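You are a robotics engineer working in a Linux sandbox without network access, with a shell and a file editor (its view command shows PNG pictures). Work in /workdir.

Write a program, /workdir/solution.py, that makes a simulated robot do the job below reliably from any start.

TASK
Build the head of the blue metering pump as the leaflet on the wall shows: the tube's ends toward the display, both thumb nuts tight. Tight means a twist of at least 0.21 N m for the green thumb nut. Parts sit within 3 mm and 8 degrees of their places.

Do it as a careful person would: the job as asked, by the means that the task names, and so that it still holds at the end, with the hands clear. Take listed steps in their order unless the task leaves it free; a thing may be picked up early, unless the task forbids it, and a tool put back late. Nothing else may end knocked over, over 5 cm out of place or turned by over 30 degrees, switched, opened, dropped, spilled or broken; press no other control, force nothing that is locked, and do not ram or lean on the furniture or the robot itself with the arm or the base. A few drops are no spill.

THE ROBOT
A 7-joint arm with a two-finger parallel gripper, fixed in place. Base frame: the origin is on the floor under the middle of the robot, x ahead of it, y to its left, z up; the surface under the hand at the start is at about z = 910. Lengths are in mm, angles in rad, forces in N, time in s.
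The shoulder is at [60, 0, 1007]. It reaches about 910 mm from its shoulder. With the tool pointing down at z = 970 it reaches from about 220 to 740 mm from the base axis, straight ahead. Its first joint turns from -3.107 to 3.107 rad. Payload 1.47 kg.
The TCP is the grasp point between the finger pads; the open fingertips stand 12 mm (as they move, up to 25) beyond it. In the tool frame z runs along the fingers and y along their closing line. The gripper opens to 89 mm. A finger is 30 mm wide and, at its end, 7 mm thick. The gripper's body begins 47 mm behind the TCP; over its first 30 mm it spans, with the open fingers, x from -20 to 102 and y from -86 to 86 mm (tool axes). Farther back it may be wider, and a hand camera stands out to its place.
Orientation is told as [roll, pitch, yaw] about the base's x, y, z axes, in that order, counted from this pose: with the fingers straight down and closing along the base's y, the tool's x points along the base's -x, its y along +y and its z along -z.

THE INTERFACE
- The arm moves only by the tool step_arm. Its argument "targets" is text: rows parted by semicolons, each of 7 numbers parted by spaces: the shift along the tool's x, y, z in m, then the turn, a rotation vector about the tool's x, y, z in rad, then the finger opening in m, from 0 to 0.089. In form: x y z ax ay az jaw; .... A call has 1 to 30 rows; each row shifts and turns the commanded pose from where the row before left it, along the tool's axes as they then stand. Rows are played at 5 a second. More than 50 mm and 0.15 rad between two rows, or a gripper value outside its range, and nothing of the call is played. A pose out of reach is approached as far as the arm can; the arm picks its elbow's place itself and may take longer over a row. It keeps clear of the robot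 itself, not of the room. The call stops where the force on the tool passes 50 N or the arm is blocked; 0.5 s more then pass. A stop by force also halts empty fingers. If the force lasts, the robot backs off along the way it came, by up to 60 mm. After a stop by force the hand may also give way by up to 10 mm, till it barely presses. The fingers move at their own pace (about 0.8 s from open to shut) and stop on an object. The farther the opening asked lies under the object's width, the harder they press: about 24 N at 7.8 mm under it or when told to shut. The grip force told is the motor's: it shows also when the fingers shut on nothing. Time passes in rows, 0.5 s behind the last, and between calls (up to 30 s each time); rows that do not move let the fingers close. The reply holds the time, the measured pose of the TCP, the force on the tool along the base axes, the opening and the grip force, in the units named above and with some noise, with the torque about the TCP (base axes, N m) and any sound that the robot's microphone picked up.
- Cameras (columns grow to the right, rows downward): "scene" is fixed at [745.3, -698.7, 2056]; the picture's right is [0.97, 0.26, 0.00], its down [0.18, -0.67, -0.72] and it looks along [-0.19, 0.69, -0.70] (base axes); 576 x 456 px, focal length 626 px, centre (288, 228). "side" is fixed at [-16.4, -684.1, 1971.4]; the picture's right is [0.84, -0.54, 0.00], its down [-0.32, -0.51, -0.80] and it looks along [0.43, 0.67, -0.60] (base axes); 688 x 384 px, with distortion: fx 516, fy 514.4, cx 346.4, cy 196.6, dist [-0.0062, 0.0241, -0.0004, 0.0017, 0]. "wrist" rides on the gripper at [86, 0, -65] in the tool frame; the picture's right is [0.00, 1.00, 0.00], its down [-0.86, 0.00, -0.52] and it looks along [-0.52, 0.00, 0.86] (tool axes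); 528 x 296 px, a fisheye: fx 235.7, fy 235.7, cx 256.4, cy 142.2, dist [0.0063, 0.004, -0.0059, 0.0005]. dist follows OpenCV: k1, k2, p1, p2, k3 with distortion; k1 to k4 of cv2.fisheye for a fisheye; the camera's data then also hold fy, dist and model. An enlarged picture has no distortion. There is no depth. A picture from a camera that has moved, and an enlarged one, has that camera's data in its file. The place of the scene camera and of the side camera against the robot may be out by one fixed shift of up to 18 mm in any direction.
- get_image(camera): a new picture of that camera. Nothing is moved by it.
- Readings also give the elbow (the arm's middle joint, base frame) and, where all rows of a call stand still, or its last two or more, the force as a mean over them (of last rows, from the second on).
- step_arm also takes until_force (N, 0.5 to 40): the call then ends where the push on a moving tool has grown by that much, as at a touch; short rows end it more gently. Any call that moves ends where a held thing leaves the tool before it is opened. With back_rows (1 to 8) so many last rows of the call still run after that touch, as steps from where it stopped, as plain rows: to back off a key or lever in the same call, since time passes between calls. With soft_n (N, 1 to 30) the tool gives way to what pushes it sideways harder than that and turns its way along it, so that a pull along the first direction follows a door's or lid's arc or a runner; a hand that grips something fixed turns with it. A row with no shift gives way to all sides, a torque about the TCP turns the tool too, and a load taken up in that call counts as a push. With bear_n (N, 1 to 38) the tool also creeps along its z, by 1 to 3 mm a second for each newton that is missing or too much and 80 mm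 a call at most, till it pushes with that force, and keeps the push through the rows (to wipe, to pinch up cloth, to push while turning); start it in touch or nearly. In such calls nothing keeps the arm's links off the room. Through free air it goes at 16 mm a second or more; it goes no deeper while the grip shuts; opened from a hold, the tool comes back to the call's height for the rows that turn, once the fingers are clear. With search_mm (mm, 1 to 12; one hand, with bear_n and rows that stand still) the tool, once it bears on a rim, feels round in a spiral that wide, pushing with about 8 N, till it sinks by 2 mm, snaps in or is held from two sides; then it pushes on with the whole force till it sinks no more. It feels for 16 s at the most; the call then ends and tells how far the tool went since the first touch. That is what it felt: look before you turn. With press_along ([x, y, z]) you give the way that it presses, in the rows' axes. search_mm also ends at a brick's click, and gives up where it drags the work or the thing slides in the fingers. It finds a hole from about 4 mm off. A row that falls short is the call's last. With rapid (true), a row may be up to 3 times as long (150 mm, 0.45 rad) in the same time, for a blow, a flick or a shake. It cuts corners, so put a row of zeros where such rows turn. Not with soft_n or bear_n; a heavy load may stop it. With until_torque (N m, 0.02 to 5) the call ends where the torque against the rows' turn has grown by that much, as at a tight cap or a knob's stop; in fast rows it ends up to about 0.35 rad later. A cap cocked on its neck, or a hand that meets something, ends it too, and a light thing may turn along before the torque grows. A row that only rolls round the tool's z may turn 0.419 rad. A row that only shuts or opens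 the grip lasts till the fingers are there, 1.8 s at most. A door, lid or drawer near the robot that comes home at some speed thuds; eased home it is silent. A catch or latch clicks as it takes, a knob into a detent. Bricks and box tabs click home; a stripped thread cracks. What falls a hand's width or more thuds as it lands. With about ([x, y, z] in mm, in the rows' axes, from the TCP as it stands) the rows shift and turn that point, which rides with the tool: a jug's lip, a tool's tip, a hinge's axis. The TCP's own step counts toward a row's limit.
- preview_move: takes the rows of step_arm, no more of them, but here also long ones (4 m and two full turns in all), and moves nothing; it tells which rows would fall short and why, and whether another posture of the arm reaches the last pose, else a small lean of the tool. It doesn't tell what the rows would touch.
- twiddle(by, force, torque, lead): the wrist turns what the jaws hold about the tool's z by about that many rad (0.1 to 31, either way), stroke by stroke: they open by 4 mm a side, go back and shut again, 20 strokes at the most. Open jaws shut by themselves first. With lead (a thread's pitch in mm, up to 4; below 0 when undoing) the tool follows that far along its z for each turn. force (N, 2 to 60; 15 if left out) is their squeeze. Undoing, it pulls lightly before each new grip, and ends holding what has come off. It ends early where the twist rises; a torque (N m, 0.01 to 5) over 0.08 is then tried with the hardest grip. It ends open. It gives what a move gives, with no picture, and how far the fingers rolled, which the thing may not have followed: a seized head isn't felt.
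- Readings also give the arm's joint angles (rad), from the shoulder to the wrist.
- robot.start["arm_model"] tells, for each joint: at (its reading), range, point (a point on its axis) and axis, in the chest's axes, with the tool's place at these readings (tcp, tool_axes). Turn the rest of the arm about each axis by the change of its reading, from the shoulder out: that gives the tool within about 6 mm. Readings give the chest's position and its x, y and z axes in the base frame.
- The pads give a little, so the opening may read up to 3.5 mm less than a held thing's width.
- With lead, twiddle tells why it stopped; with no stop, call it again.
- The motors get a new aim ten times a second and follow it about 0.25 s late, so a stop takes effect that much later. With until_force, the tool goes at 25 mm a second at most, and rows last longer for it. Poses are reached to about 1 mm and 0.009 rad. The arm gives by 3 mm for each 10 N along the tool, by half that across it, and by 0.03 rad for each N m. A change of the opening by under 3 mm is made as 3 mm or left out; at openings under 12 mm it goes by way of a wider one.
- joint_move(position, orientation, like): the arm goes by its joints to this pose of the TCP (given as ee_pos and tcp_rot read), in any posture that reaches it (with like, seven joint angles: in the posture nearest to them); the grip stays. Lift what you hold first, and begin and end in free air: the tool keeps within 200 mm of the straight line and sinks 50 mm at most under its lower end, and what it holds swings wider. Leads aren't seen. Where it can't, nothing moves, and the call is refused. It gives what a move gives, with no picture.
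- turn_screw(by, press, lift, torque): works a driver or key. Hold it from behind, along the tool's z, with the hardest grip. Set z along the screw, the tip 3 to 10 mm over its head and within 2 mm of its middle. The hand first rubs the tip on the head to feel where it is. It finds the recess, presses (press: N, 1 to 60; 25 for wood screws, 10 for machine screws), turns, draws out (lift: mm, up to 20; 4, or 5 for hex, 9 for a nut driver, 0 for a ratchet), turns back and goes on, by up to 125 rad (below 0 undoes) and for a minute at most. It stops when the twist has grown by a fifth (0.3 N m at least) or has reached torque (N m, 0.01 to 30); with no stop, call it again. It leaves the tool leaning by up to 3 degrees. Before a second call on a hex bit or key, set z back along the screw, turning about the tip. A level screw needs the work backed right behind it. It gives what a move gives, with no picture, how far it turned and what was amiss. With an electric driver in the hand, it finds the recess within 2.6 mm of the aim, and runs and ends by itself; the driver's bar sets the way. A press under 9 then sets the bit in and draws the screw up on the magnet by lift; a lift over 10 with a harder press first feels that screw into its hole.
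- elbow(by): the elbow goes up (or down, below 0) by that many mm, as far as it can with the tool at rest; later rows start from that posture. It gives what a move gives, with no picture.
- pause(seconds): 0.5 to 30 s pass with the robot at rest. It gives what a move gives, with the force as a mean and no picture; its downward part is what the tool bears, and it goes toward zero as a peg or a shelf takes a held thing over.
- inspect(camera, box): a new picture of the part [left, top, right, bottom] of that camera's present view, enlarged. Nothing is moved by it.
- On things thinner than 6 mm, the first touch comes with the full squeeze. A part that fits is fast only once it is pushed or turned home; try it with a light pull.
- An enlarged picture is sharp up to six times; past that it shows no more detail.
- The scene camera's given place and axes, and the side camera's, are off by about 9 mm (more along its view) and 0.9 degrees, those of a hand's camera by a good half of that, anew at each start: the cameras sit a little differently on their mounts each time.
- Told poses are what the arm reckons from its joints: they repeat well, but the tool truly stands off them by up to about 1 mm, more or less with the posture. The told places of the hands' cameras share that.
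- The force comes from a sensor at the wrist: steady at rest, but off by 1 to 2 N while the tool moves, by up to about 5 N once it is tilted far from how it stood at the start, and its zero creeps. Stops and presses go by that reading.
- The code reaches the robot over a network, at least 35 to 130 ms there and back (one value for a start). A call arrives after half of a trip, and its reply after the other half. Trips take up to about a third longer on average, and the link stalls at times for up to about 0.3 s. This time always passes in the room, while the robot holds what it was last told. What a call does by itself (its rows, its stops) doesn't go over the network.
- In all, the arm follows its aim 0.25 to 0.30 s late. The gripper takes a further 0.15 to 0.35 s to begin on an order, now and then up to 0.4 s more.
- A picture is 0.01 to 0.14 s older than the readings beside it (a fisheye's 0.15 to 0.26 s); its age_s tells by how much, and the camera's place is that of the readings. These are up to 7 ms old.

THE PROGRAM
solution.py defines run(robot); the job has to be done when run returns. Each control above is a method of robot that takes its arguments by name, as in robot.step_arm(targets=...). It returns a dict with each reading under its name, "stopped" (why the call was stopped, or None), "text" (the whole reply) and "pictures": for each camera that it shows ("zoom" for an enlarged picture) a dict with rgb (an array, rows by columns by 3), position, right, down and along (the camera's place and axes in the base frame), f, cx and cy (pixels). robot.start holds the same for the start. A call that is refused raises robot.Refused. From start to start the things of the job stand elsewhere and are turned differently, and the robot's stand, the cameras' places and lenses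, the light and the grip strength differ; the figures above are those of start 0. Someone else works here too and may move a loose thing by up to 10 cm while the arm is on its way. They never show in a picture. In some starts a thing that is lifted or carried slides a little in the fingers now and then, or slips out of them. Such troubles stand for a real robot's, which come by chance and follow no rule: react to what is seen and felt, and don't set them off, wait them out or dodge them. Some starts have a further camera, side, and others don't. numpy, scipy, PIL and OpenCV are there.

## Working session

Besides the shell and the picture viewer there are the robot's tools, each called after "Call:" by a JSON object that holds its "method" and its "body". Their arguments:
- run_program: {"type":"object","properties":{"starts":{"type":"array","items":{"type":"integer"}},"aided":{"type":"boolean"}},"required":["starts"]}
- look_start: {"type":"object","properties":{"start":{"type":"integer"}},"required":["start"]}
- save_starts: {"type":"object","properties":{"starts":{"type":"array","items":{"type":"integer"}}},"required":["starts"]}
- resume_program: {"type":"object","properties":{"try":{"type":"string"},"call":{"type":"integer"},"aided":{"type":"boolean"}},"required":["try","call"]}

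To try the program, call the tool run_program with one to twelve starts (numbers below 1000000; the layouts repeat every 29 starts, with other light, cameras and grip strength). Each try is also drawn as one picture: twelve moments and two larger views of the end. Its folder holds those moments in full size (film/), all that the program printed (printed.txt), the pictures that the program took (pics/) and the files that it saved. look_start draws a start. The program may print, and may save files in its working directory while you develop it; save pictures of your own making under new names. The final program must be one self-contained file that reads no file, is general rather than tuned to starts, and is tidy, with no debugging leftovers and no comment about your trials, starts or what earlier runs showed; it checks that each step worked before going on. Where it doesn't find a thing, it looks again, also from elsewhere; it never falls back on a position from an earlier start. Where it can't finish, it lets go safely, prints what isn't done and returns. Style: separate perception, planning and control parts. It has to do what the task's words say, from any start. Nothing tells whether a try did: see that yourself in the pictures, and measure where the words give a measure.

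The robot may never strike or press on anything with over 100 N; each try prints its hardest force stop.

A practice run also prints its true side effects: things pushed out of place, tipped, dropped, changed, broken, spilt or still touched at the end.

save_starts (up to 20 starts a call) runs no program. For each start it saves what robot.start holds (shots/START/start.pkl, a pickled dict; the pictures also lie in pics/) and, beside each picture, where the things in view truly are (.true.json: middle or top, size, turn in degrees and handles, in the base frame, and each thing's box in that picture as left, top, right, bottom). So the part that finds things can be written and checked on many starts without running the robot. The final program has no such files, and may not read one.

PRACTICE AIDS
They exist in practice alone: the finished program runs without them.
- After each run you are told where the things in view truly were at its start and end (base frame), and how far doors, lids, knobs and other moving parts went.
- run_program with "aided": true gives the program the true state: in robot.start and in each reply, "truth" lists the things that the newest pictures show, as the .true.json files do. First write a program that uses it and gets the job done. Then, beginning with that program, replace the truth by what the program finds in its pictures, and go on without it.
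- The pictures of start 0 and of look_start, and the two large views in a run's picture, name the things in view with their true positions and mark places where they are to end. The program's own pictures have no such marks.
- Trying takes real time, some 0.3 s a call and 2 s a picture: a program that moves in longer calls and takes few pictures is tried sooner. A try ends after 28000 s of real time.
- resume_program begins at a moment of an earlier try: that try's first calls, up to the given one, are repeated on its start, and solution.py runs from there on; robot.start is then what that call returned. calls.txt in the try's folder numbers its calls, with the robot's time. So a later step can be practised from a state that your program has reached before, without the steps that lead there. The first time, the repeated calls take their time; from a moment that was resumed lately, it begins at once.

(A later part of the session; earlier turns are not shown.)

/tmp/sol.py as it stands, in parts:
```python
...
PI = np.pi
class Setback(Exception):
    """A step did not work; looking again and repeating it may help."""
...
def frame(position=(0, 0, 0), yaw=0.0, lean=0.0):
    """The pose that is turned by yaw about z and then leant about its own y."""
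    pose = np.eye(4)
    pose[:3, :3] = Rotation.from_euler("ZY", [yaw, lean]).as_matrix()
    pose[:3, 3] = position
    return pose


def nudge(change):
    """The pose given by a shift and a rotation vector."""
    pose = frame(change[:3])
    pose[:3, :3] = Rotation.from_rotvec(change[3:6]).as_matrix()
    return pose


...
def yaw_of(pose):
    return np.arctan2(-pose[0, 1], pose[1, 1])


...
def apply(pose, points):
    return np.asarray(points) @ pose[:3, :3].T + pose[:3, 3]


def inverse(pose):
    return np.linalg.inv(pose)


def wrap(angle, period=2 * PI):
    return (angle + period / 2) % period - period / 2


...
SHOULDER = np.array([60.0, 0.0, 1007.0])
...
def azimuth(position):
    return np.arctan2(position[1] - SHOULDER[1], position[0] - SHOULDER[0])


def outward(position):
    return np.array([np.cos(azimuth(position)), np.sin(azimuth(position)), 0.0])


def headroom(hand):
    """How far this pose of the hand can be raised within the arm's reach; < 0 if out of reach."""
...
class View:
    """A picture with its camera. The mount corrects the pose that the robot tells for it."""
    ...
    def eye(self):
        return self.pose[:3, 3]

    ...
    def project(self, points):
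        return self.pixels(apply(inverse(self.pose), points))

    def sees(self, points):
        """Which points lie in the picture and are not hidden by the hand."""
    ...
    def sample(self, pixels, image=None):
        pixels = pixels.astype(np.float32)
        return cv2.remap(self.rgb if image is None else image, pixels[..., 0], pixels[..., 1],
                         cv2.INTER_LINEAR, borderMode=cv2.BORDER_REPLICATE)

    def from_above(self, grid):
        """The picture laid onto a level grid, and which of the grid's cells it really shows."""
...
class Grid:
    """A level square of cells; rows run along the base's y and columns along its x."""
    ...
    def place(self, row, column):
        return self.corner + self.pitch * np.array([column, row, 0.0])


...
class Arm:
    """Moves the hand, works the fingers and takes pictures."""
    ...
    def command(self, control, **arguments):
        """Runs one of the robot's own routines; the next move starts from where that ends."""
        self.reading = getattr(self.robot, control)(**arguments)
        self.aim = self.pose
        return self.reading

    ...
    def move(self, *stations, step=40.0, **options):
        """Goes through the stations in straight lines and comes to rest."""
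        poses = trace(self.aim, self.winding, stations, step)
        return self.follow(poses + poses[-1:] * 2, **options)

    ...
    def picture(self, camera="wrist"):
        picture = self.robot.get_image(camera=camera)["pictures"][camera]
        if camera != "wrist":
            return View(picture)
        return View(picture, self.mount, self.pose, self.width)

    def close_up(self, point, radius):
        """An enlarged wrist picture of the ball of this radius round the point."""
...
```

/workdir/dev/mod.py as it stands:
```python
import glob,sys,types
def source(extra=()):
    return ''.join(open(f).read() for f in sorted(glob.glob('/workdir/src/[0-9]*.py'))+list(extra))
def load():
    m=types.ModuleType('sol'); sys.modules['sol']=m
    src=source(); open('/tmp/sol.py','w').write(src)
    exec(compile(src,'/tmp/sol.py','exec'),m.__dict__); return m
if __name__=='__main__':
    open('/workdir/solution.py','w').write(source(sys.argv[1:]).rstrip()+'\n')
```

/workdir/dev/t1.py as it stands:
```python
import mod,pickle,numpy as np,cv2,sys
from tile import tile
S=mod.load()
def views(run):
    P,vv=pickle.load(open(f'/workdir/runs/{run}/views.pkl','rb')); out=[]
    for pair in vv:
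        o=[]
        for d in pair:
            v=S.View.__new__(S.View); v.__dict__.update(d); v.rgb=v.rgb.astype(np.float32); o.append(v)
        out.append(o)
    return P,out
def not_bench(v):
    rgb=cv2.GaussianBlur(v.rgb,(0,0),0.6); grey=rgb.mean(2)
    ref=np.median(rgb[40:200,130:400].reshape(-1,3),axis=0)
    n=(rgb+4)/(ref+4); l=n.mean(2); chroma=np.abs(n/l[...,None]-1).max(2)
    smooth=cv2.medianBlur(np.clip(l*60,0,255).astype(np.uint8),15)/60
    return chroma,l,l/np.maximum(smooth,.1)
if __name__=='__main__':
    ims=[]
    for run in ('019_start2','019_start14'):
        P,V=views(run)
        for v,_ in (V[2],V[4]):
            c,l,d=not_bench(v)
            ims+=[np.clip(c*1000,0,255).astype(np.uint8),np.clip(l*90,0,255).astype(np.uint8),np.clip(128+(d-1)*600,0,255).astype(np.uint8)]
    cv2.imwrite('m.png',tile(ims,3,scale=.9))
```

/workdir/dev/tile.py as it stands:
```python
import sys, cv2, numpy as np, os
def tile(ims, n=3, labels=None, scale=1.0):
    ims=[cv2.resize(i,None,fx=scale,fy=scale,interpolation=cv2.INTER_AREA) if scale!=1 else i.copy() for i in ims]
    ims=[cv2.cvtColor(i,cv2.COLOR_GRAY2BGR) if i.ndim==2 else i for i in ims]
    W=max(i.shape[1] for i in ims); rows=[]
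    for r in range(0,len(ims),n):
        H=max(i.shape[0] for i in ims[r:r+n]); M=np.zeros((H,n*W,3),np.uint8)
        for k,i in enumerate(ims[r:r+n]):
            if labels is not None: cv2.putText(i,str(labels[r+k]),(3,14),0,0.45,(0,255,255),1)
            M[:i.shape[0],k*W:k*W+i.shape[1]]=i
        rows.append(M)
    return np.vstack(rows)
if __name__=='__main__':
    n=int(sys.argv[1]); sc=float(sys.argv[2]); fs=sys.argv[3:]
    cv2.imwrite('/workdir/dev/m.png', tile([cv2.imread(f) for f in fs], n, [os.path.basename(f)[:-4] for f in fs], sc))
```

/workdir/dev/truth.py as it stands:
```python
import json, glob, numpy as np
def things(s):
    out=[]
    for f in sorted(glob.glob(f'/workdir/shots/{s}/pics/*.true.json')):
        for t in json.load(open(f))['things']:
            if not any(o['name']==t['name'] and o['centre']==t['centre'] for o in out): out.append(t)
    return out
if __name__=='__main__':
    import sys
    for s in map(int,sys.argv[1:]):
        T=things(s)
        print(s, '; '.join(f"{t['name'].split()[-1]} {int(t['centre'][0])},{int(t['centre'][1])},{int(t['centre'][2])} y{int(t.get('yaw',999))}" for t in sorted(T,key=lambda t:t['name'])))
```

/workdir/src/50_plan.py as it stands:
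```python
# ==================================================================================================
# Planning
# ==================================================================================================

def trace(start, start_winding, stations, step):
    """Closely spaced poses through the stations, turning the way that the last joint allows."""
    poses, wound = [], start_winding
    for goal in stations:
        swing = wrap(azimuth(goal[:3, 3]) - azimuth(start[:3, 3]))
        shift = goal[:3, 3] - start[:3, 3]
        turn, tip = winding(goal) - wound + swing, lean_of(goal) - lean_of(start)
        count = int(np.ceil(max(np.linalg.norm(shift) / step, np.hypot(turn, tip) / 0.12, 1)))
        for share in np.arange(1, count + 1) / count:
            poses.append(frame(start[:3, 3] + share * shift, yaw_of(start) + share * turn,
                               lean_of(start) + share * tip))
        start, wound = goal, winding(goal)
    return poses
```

View /workdir/dev/m.png

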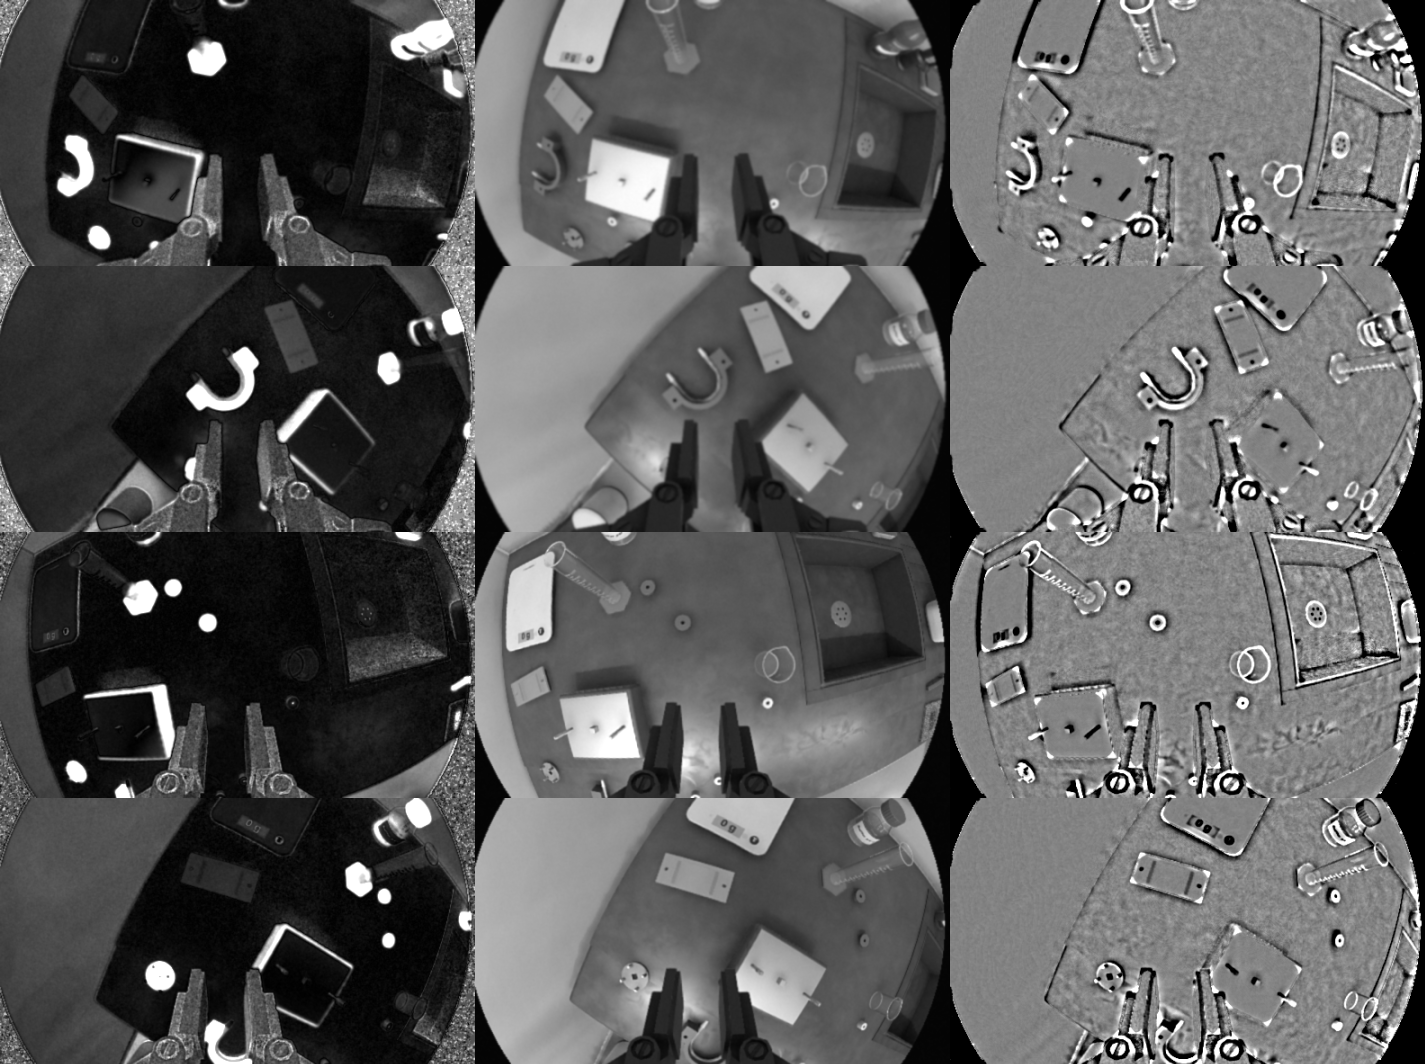

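```bash
cd /workdir/src
cat > 30_parts.py <<'E'
# ==================================================================================================
# The pump and its parts
# ==================================================================================================
# A part's frame is at the middle of its underside. The pump's frame is at the middle of its top
# plate, with the display toward -x. An outline is an array of rows (point, tangent, tone): the
# tone, a weighting of red, green and blue, is higher to the left of the tangent, seen from above.

EITHER, LIGHT = (0, 0, 0), (0.33, 0.33, 0.33)
RED, GREEN, BLUE = (1, -0.5, -0.3), (-0.4, 1, -0.2), (0, 0, 1)
YELLOW, STEEL = (1, 0, -1), (1, 0, -0.4)


def arc(x, y, z, radius, count, tone, start=0.0, end=2 * PI):
    angles = start + (end - start) * (np.arange(count) + 0.5) / count
    way = np.sign(end - start)
    return np.array([[x + radius * np.cos(a), y + radius * np.sin(a), z,
                      -way * np.sin(a), way * np.cos(a), 0, *tone] for a in angles])


def hole(x, y, z, radius, count, tone):
    return arc(x, y, z, radius, count, tone, 2 * PI, 0.0)


def lines(corners, z, spacing, tone):
    rows = []
    for a, b in zip(np.array(corners, float), np.array(corners[1:], float)):
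        length = np.linalg.norm(b - a)
        for share in np.linspace(0.1, 0.9, max(int(length / spacing), 2)):
            rows.append([*(a + share * (b - a)), z, *(b - a) / length, 0, *tone])
    return np.array(rows)


def rectangle(x, y):
    return [(-x, -y), (x, -y), (x, y), (-x, y), (-x, -y)]


PLATE_HEIGHT = 68.0         # above the bench
STUD_SPACING, STUD_HEIGHT = 53.0, 54.0
SHAFT_HEIGHT = 16.0
HOUSING = (62.5, 75.0)
PIN_CIRCLE = 22.0
PINS = [(PIN_CIRCLE * np.cos(k * PI / 2), PIN_CIRCLE * np.sin(k * PI / 2)) for k in range(4)]
PLATE = lines(rectangle(55.7, 68.7), -0.35, 4.0, STEEL)

ROTOR_OUTLINE = np.vstack([arc(0, 0, 10, 27, 60, YELLOW),
                           lines(rectangle(5.4, 5.4)[::-1], 10, 1.5, YELLOW),
                           *[arc(x, y, 28, 1.85, 10, BLUE) for x, y in PINS]])
ROLLER_OUTLINE = np.vstack([arc(0, 0, 17.8, 9.25, 48, EITHER), hole(0, 0, 17.5, 3.4, 24, LIGHT)])
BLOCK = [(39.5, 0), (39.5, -22), (64, -22), (64, 12), (47, 12)]
CASSETTE_OUTLINE = np.vstack([arc(0, 0, 30, 48, 24, RED, 0.35, PI - 0.35),
                              arc(0, 0, 30, 39.5, 24, RED, PI, 0),
                              lines(BLOCK, 30, 3.5, RED),
                              lines([(-x, y) for x, y in BLOCK[::-1]], 30, 3.5, RED),
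                              *[hole(x, 0, 30, 3.6, 14, RED) for x in (-53, 53)]])
COVER_OUTLINE = np.vstack([lines(rectangle(64, 28), 6, 3.0, EITHER),
                           *[hole(x, 0, 6, 3.6, 10, EITHER) for x in (-53, 53)]])
NUT_OUTLINE = np.vstack([arc(0, 0, 16, 13.8, 48, GREEN), hole(0, 0, 15.8, 3.6, 24, GREEN)])


E
cat > 42_outline.py <<'E'
def contrast(slopes, tones):
    """Colour slopes weighed by their tones; where either tone will do, their plain size."""
    return np.where(tones.any(axis=-1), (slopes * tones).sum(axis=-1),
                    np.sqrt((slopes ** 2).mean(axis=-1)))


def match(view, outline, around, radius, yaws):
    """The level pose within the radius at which the outline agrees best with the picture."""
    extent = np.linalg.norm(outline[:, :2], axis=1).max()
    top = np.median(outline[:, 2])
    grid = Grid(around + [0, 0, top], radius + 2 * extent, max(extent / 45, 0.45))
    image, seen = view.from_above(grid)
    slopes = np.stack([ndimage.gaussian_filter(image, (1.1, 1.1, 0), order=(*order, 0))
                       for order in ((0, 1), (1, 0))], axis=2) * seen[..., None, None]
    tones, tone_of = np.unique(outline[:, 6:], axis=0, return_inverse=True)
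    fields = np.stack([slopes @ (tone if tone.any() else LIGHT) for tone in tones])
    fields /= np.linalg.norm(fields, axis=-1, keepdims=True) + 1.5
    span = int(radius / grid.pitch)
    windows = np.lib.stride_tricks.sliding_window_view(
        fields.astype(np.float32), (2 * span + 1, 2 * span + 1), axis=(1, 2))
    best = (-np.inf, None)
    for yaw in yaws:
        pose = frame(around, yaw)
        sight = apply(pose, outline[:, :3]) - view.eye
        flat = view.eye + sight * (grid.corner[2] - view.eye[2]) / sight[:, 2:]
        cells = np.rint((flat - grid.corner)[:, :2] / grid.pitch).astype(int) - span
        cells = np.clip(cells, 0, grid.size - 2 * span - 1)
        left = outline[:, 3:6] @ frame(yaw=yaw + PI / 2)[:2, :3].T
        agreement = np.einsum("nkij,nk->nij", windows[tone_of.ravel(), cells[:, 1], cells[:, 0]],
                              left.astype(np.float32))
        either = ~outline[:, 6:].any(axis=1)
        agreement[either] = np.abs(agreement[either])
        score = agreement.mean(axis=0)
        row, column = np.unravel_index(score.argmax(), score.shape)
        if score[row, column] > best[0]:
            shift = grid.pitch * np.array([column - span, row - span, 0])
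            best = (score[row, column], frame(around + shift, yaw))
    return best[1]


class Edges:
    """The picture's edges that lie within a reach (mm) of an outline at a trial pose."""

    def __init__(self, view, outline, pose, reach):
        outline = outline[view.sees(apply(pose, outline[:, :3]))]
        self.view, self.points = view, outline[:, :3]
        self.scale = view.focal / np.linalg.norm(pose[:3, 3] - view.eye)
        if not len(outline):
            raise Setback("it is out of sight")
        expected = view.project(apply(pose, self.points))
        along = view.project(apply(pose, self.points + 0.1 * outline[:, 3:6])) - expected
        along /= np.linalg.norm(along, axis=1, keepdims=True)
        self.normals = along[:, ::-1] * [1, -1]
        count = int(2 * max(reach * self.scale, 2.0)) + 4
        offsets = np.arange(-count, count + 1) / 2
        pixels = expected[:, None] + offsets[:, None] * self.normals[:, None]
        profiles = sum(view.sample(pixels + side * along[:, None]) for side in (-1, 0, 1)) / 3
        slopes = 2 * ndimage.gaussian_filter1d(profiles, 1.8, axis=1, order=1)[:, 3:-3]
        strength = contrast(slopes, outline[:, None, 6:])
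        peak = np.clip(strength.argmax(axis=1), 1, strength.shape[1] - 2)
        a, b, c = (strength[np.arange(len(peak)), peak + k] for k in (-1, 0, 1))
        offset = offsets[peak + 3] + 0.25 * (a - c) / np.minimum(a - 2 * b + c, -1e-6)
        self.found = (b > 1.0) & (b >= a) & (b >= c)
        self.pixels = expected + np.where(self.found, offset, 0)[:, None] * self.normals

    def errors(self, pose, mount=None):
        """How far (mm) the outline at this pose lies off the edges."""
        camera = self.view.pose if mount is None else self.view.told @ mount
        pixels = self.view.pixels(apply(inverse(camera) @ pose, self.points))
        return (((pixels - self.pixels) * self.normals).sum(axis=1) / self.scale)[self.found]

    def agreement(self, pose):
        """The share of the visible outline that has an edge right on it."""
        return (np.abs(self.errors(pose)) < max(0.35, 1.2 / self.scale)).sum() / len(self.points)


def adjust(errors, change, doubt, spread):
    """Robust least squares: the change that removes the errors, held back by its prior doubt."""
    doubt = np.asarray(doubt, float)
    for _ in range(4):
        now = errors(change)
        slopes = np.column_stack([(errors(change + step) - now) / 1e-3
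                                  for step in np.diag(1e-3 * doubt)])
        weighted = slopes.T / (1 + (now / spread) ** 2) ** 2 / (2 * spread) ** 2
        change = change - doubt * np.linalg.solve(weighted @ slopes + np.eye(len(doubt)),
                                                  weighted @ now + change / doubt)
    return change


def fit(view, outline, guess, doubt, reaches=(2.5, 1.2, 0.6)):
    """Refines a pose, doubted by so much along and about its own axes; also gives the agreement."""
    change = np.zeros(6)
    for reach in reaches:
        edges = Edges(view, outline, guess @ nudge(change), reach)
        change = adjust(lambda c: edges.errors(guess @ nudge(c)), change, doubt, reach / 3)
    pose = guess @ nudge(change)
    return pose, Edges(view, outline, pose, 1.2).agreement(pose)


E
cat > /workdir/dev/t2.py <<'E'
from t1 import *
import time
np.set_printoptions(precision=3,suppress=True,linewidth=200)
for run in ('019_start2','019_start14'):
    P,V=views(run)
    for v,z in V:
        t=time.time(); g=S.match(z,S.PLATE,P,45,np.arange(0,np.pi,.05)); t1=time.time()
        T,a=S.fit(z,S.PLATE,g,[5,5,5,.01,.01,.05],(4,2,1))
        print(T[:3,3],np.degrees(S.yaw_of(T)),a,z.sees(S.apply(T,S.PLATE[:,:3])).mean(),t1-t,time.time()-t1)
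E
cd ../dev; python3 t2.py
```

```text
[247.704 554.451 979.483] 45.3369781663583 0.9672131147540983 1.0 0.15867161750793457 0.007619142532348633
[248.249 551.179 980.748] 45.342031187493895 0.9918032786885246 1.0 0.15218687057495117 0.007448673248291016
[249.443 552.781 979.61 ] 45.29405449827601 0.9880952380952381 0.6885245901639344 0.15139102935791016 0.00705265998840332
[249.195 555.189 979.716] 45.334169845892674 0.9240506329113924 0.6475409836065574 0.15560460090637207 0.007245063781738281
[248.127 557.898 980.104] 45.37739623176281 0.9811320754716981 0.8688524590163934 0.15649938583374023 0.0072040557861328125
[246.703 557.671 979.496] 45.39895223543955 0.9754098360655737 1.0 0.15364503860473633 0.007246732711791992
[506.843 121.766 984.685] -0.04276689874482348 0.9754098360655737 1.0 0.14773273468017578 0.0076062679290771484
[509.963 124.622 987.279] -0.018976959980113374 0.9836065573770492 1.0 0.1494138240814209 0.0077571868896484375
[509.742 124.135 985.801] -0.09260411187955506 0.9777777777777777 0.7377049180327869 0.15550732612609863 0.007009029388427734
[508.399 122.21  984.139] 0.011285960278146726 0.9866666666666667 0.6147540983606558 0.15007305145263672 0.006937265396118164
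[507.965 119.077 982.731] -0.08428966673747873 0.9710144927536232 0.5655737704918032 0.15018129348754883 0.006976127624511719
[507.712 118.36  983.969] 0.006547342642416517 0.9754098360655737 1.0 0.15209078788757324 0.0076808929443359375
```

```bash
cd /workdir/dev; cat > t3.py <<'E'
from t1 import *
P,V=views('019_start2'); v0=V[0][0]; inh=v0.in_hand
def cover(P,yaw,design,opening):
    out=S.outward(P); side=np.array([-out[1],out[0],0]); ims=[]
    gx,gy=np.meshgrid(np.arange(320,-321,-4.),np.arange(400,-401,-4.),indexing='ij')
    for z in (0,70,200):
        pts=S.apply(S.frame([*P[:2],910],yaw),np.c_[gx.ravel(),gy.ravel(),np.full(gx.size,z)]); n=0
        for r,t,h,lean in design:
            p=P+r*out+t*side; p[2]=978+h; H=S.frame(p,S.azimuth(p)+np.pi,lean)
            if z==0: print(int(S.headroom(H)),end=' ')
            v0.told=H@inh; v0.hand=H; v0.opening=opening
            uv=v0.project(pts); n=n+(v0.sees(pts)&(np.hypot(*(uv-v0.centre).T)<255))
        pal=np.array([[0,0,0],[0,0,160],[0,100,255],[0,220,220],[0,200,0],[100,255,100],[200,255,200]]+[[255,255,255]]*6,np.uint8)
        im=pal[n.reshape(gx.shape)]; cv2.rectangle(im,(100-85,80-50),(100+80,80+62),(255,0,255),1); cv2.circle(im,(110,80-59),4,(255,0,0),-1); ims.append(im)
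    print(); return ims
ims=[]
D1=[(-230,0,240,.75),(-210,-150,240,.6),(-40,-170,240,.6),(-20,-130,240,.95),(-20,0,240,.95),(-20,130,240,.95),(-40,150,240,.6),(-210,150,240,.6)]
D2=[(-220,0,290,.75),(-190,-140,290,.6),(-40,-170,290,.65),(-60,-60,290,1.),(20,0,290,.8),(-60,90,290,1.),(-40,150,290,.65),(-190,140,290,.6)]
for D,o in ((D1,89),(D1,0),(D2,89),(D2,0)):
    for P,yaw in ((np.array([244.,555,978]),np.pi/4),(np.array([515.,120,978]),0)): ims+=cover(P,yaw,D,o)
cv2.imwrite('m.png',tile(ims,6))
E
python3 t3.py
```

```text
288 237 153 255 263 255 157 237 
302 262 214 308 315 308 217 262 
288 237 153 255 263 255 157 237 
302 262 214 308 315 308 217 262 
236 182 119 247 142 245 123 182 
251 210 178 289 208 288 181 210 
236 182 119 247 142 245 123 182 
251 210 178 289 208 288 181 210 
```

View /workdir/dev/m.png

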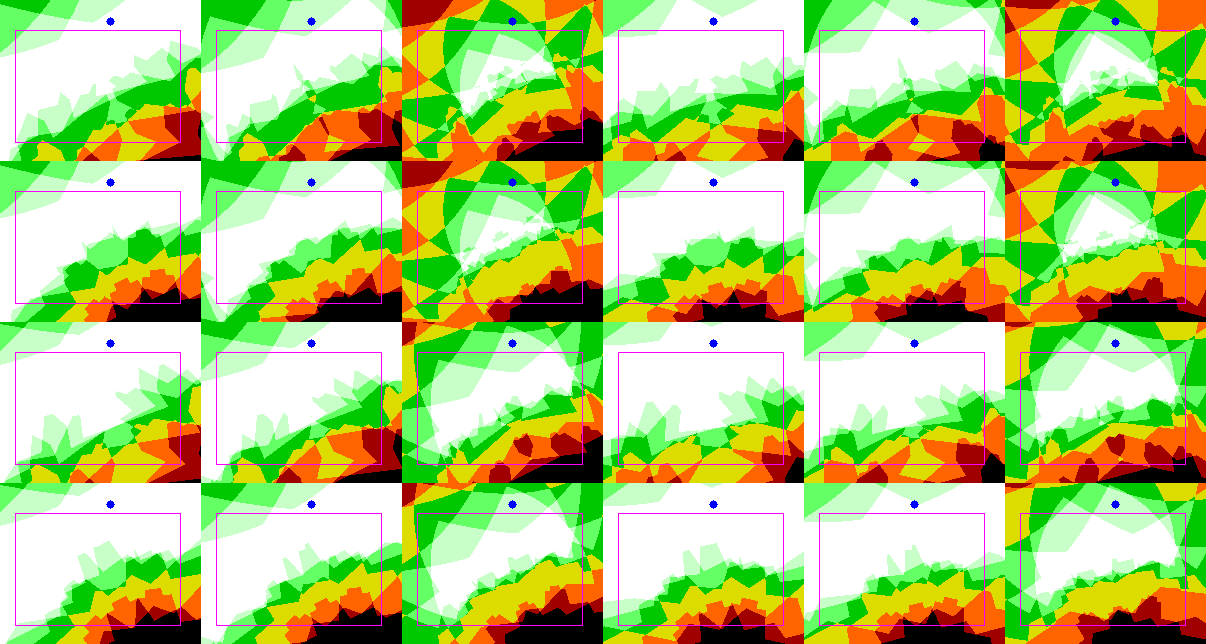

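```bash
cd /workdir/dev; python3 - <<'E'
s=open('t3.py').read()
i=s.index('D1=')
s=s[:i]+'''D1=[(-220,0,260,.75),(-240,-20,260,.2),(-190,-170,260,.25),(-60,-200,260,.4),(-50,-130,260,.9),(20,0,260,.8),(-50,130,260,.9),(-70,130,260,.35),(-200,140,260,.4)]
D2=[(-220,0,260,.75),(-220,0,260,.2),(-170,-180,260,.2),(-170,-180,260,.75),(-10,-140,260,.75),(-10,130,260,.75),(-170,140,260,.75),(-170,140,260,.2)]
for D,o in ((D1,89),(D2,89)):
    for P,yaw in ((np.array([244.,555,978]),np.pi/4),(np.array([515.,120,978]),0),(np.array([465.,220,978]),0),(np.array([515.,270,978]),0)): ims+=cover(P,yaw,D,o)
cv2.imwrite('m.png',tile(ims,6))
'''
open('t3.py','w').write(s)
E
python3 t3.py
```

```text
266 144 118 77 237 172 237 84 165 
281 175 160 143 285 238 285 147 198 
281 176 163 148 288 242 288 152 199 
276 162 142 113 263 208 263 119 184 
266 137 93 240 166 168 245 102 
281 171 142 269 228 229 273 149 
281 173 145 271 232 233 274 152 
276 156 120 257 200 201 261 128 
```

View /workdir/dev/m.png

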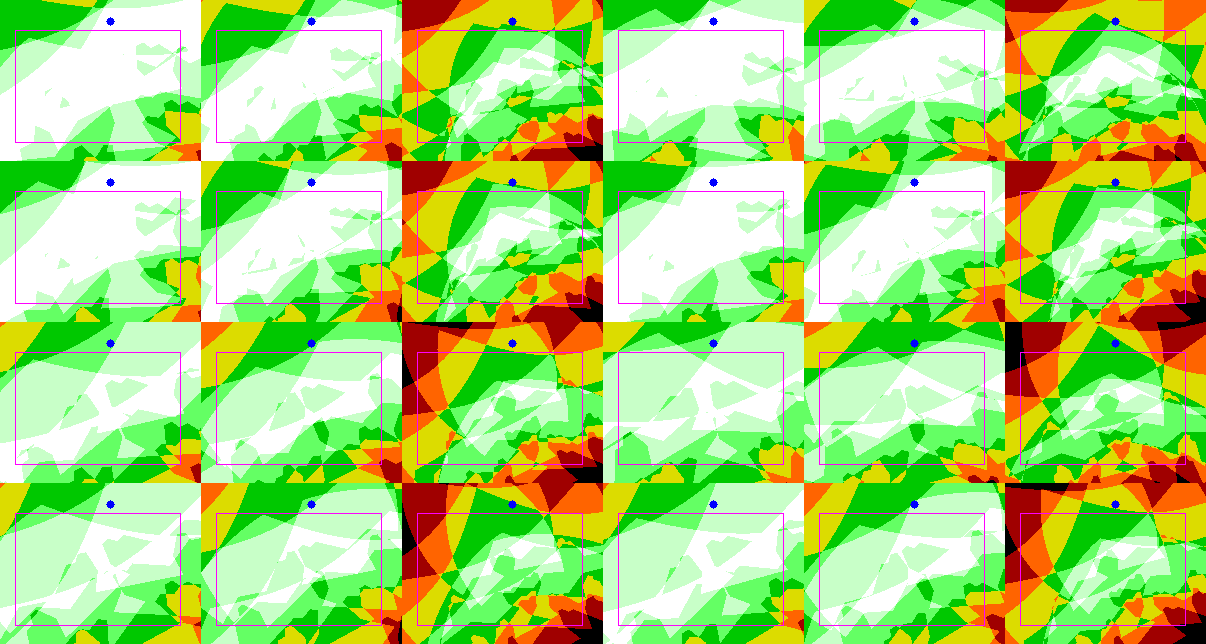

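```bash
cd /workdir/src
cat > 44_pump.py <<'E'
# ==================================================================================================
# Perception: the pump
# ==================================================================================================

def is_blue(rgb):
    return rgb[..., 2] > 1.15 * rgb[..., 0] + 6


def spot_pump(view, height):
    """Middles of the blue things in a wide picture that are about as large as the pump."""
    grid = Grid((*SHOULDER[:2], height), 800, 4.0)
    image, seen = view.from_above(grid)
    blue = cv2.morphologyEx((is_blue(image) & seen).astype(np.uint8), cv2.MORPH_CLOSE,
                            np.ones((11, 11)))
    spots = []
    for contour in cv2.findContours(blue, cv2.RETR_EXTERNAL, cv2.CHAIN_APPROX_SIMPLE)[0]:
        (column, row), sides, _ = cv2.minAreaRect(contour)
        if 100 < grid.pitch * max(sides) < 300:
            spots.append((np.prod(sides), grid.place(row, column)))
    return [spot for _, spot in sorted(spots, key=lambda entry: -entry[0])]


def find_plate(view, around, radius):
    """The pose of the pump's top plate near a point, up to half a turn; None if it is not there."""
    guess = match(view, PLATE, around, radius, np.arange(0, PI, 0.05))
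    pose, agreement = fit(view, PLATE, guess, (5, 5, 10, 1e-3, 1e-3, 0.05), (5, 2, 1))
    shown = view.sees(apply(pose, PLATE[:, :3])).mean()
    return pose if agreement > 0.7 and shown > 0.5 else None


def calibrate(views, pump):
    """From many views of the plate: how the camera really sits on the hand, and the pump's pose."""
    plates = [(view, find_plate(view, pump[:3, 3], 25)) for view in views]
    edges = [Edges(view, PLATE, plate @ frame(yaw=yaw_of(pump) - yaw_of(plate)
                                              - wrap(yaw_of(pump) - yaw_of(plate), PI)), 1.0)
             for view, plate in plates if plate is not None]
    if len(edges) < 5:
        raise Setback("the pump's plate was seen too seldom")

    def errors(change):
        plate, mount = pump @ nudge(change[6:]), nudge(change[:6])
        return np.concatenate([each.errors(plate, mount) for each in edges])

    change = np.zeros(12)
    for spread in (8.0, 2.0, 0.7):
        change = adjust(errors, change, (4, 4, 4, 0.01, 0.01, 0.01, 9, 9, 9, 2e-4, 2e-4, 0.02), spread)
    if np.median(np.abs(errors(change))) > 0.8:
        raise Setback("the views of the pump do not agree")
    return nudge(change[:6]), pump @ nudge(change[6:])


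E
cat >> 50_plan.py <<'E'
def facing_out(position, lean, wound=0.0):
    """The hand at a position, with the camera on the side away from the robot unless wound."""
    return frame(position, azimuth(position) + PI + wound, lean)


def survey_stations(pump):
    """Poses high over the bench from which the camera sees all round the pump, from many sides."""
    out = outward(pump)
    left = np.cross((0, 0, 1), out)
    return [facing_out(pump + [0, 0, 260] + ahead * out + aside * left, lean)
            for ahead, aside, lean in ((-200, 0, 0.65), (-230, -20, 0.2), (-190, -170, 0.25),
                                       (-60, -200, 0.4), (-50, -130, 0.9), (20, 0, 0.8),
                                       (-50, 130, 0.9), (-70, 130, 0.35), (-200, 140, 0.4))]


def calibration_stations(pump):
    return [facing_out(pump + [0, 0, 145] - 25 * outward(pump), 0.0, wound)
            for wound in (-1.9, 0.0, 1.9)]


E
cat > /workdir/dev/s1.py <<'E'
import pickle,sys
def run(robot):
    sys.stdout=open('log.txt','w',buffering=1)
    arm=Arm(robot)
    P=spot_pump(View(robot.start['pictures']['scene']),960); print(P); P=P[0]; P[2]=978
    views=[]
    for k,h in enumerate(survey_stations(P)):
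        print(headroom(h), arm.move(h), arm.pose[:3,3]-h[:3,3], arm.reading['joint angles'])
        views.append((arm.picture(),arm.close_up(P,140)))
    P=[p for p in (find_plate(z,P,60) for _,z in views[5:6]) if p is not None][0][:3,3]; P[2]=978
    for k,h in enumerate(calibration_stations(P)):
        print(headroom(h), arm.move(h), arm.pose[:3,3]-h[:3,3], arm.reading['joint angles'])
        if k==0: arm.command('elbow',by=300); print(arm.reading['joint angles']); arm.move(h)
        views.append((arm.close_up(P,100),))
    pickle.dump((P,[[dict(v.__dict__,rgb=v.rgb.astype(np.uint8)) for v in vv] for vv in views]),open('views.pkl','wb'))
E
cd /workdir; python3 dev/mod.py dev/s1.py; cat > dev/t4.py <<'E'
from t1 import *
from truth import things
for s in range(15):
    st=pickle.load(open(f'/workdir/shots/{s}/start.pkl','rb'))
    print(s,[t['centre'] for t in things(s) if t['name']=='metering pump'],[(c,[p[:2].round() for p in S.spot_pump(S.View(st['pictures'][c]),960)]) for c in st['pictures']])
E
cd dev; python3 t4.py | sed 's/array//g'
```

```text
0 [] [('scene', [([520., 246.])]), ('wrist', [([473., 186.]), ([ 418., -612.])]), ('side', [([474., 174.])])]
1 [[350.0, 449.0, 971.0]] [('scene', [([344., 387.])]), ('wrist', [([295., 419.])]), ('side', [([387., 452.])])]
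2 [[244.0, 555.0, 971.0]] [('scene', [([222., 569.])]), ('wrist', [([276., 496.])]), ('side', [([283., 555.])])]
3 [] [('scene', [([524., 282.])]), ('wrist', [([476., 233.]), ([ 420., -564.])]), ('side', [])]
4 [[465.0, 220.0, 971.0]] [('scene', [([485., 169.])]), ('wrist', [([420., 190.])]), ('side', [([508., 175.])])]
5 [[515.0, 270.0, 971.0]] [('scene', [([524., 248.])]), ('wrist', [([475., 241.])]), ('side', [([494., 193.])])]
6 [[515.0, 170.0, 971.0]] [('scene', [([503., 155.])]), ('wrist', [([476., 136.]), ([ 424., -672.])]), ('side', [([506., 154.])])]
7 [[515.0, 270.0, 971.0]] [('scene', [([504., 187.])]), ('wrist', [([444., 272.])]), ('side', [([510., 236.])])]
8 [[515.0, 170.0, 971.0]] [('scene', [([514., 142.])]), ('wrist', [([448., 172.])]), ('side', [([512.,  78.])])]
9 [[515.0, 120.0, 971.0]] [('scene', [([519., 113.])]), ('wrist', [([448., 120.])]), ('side', [([518., 126.])])]
10 [[465.0, 170.0, 971.0]] [('scene', [([471., 123.])]), ('wrist', [([390., 168.])]), ('side', [([514., 131.])])]
11 [[515.0, 220.0, 971.0]] [('scene', [([481., 210.])]), ('wrist', [([453., 229.])]), ('side', [([518., 140.])])]
12 [[515.0, 120.0, 971.0]] [('scene', [([500.,  82.])]), ('wrist', [([500., 120.])]), ('side', [([508., 102.])])]
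13 [[465.0, 220.0, 971.0]] [('scene', [([474., 202.])]), ('wrist', [([424., 187.]), ([ 362., -610.])]), ('side', [([ 804., -234.]), ([488., 174.])])]
14 [] [('scene', [([522., 101.])]), ('wrist', [([478.,  87.]), ([ 422., -738.])]), ('side', [])]
```

```bash
cd /workdir; python3 - <<'E'
s=open('dev/s1.py').read()
s=s.replace("    views=[]\n","    arm.move(facing_out(P+[0,0,260]-130*outward(P),0.6)); P=find_plate(arm.close_up(P,200),P,110)[:3,3]; print(P)\n    views=[]\n")
s=s.replace("    P=[p for p in (find_plate(z,P,60) for _,z in views[5:6]) if p is not None][0][:3,3]; P[2]=978\n","")
s=s.replace("P,140","P,110")
open('dev/s1.py','w').write(s)
E
python3 dev/mod.py dev/s1.py
```

```text
(no output)
```

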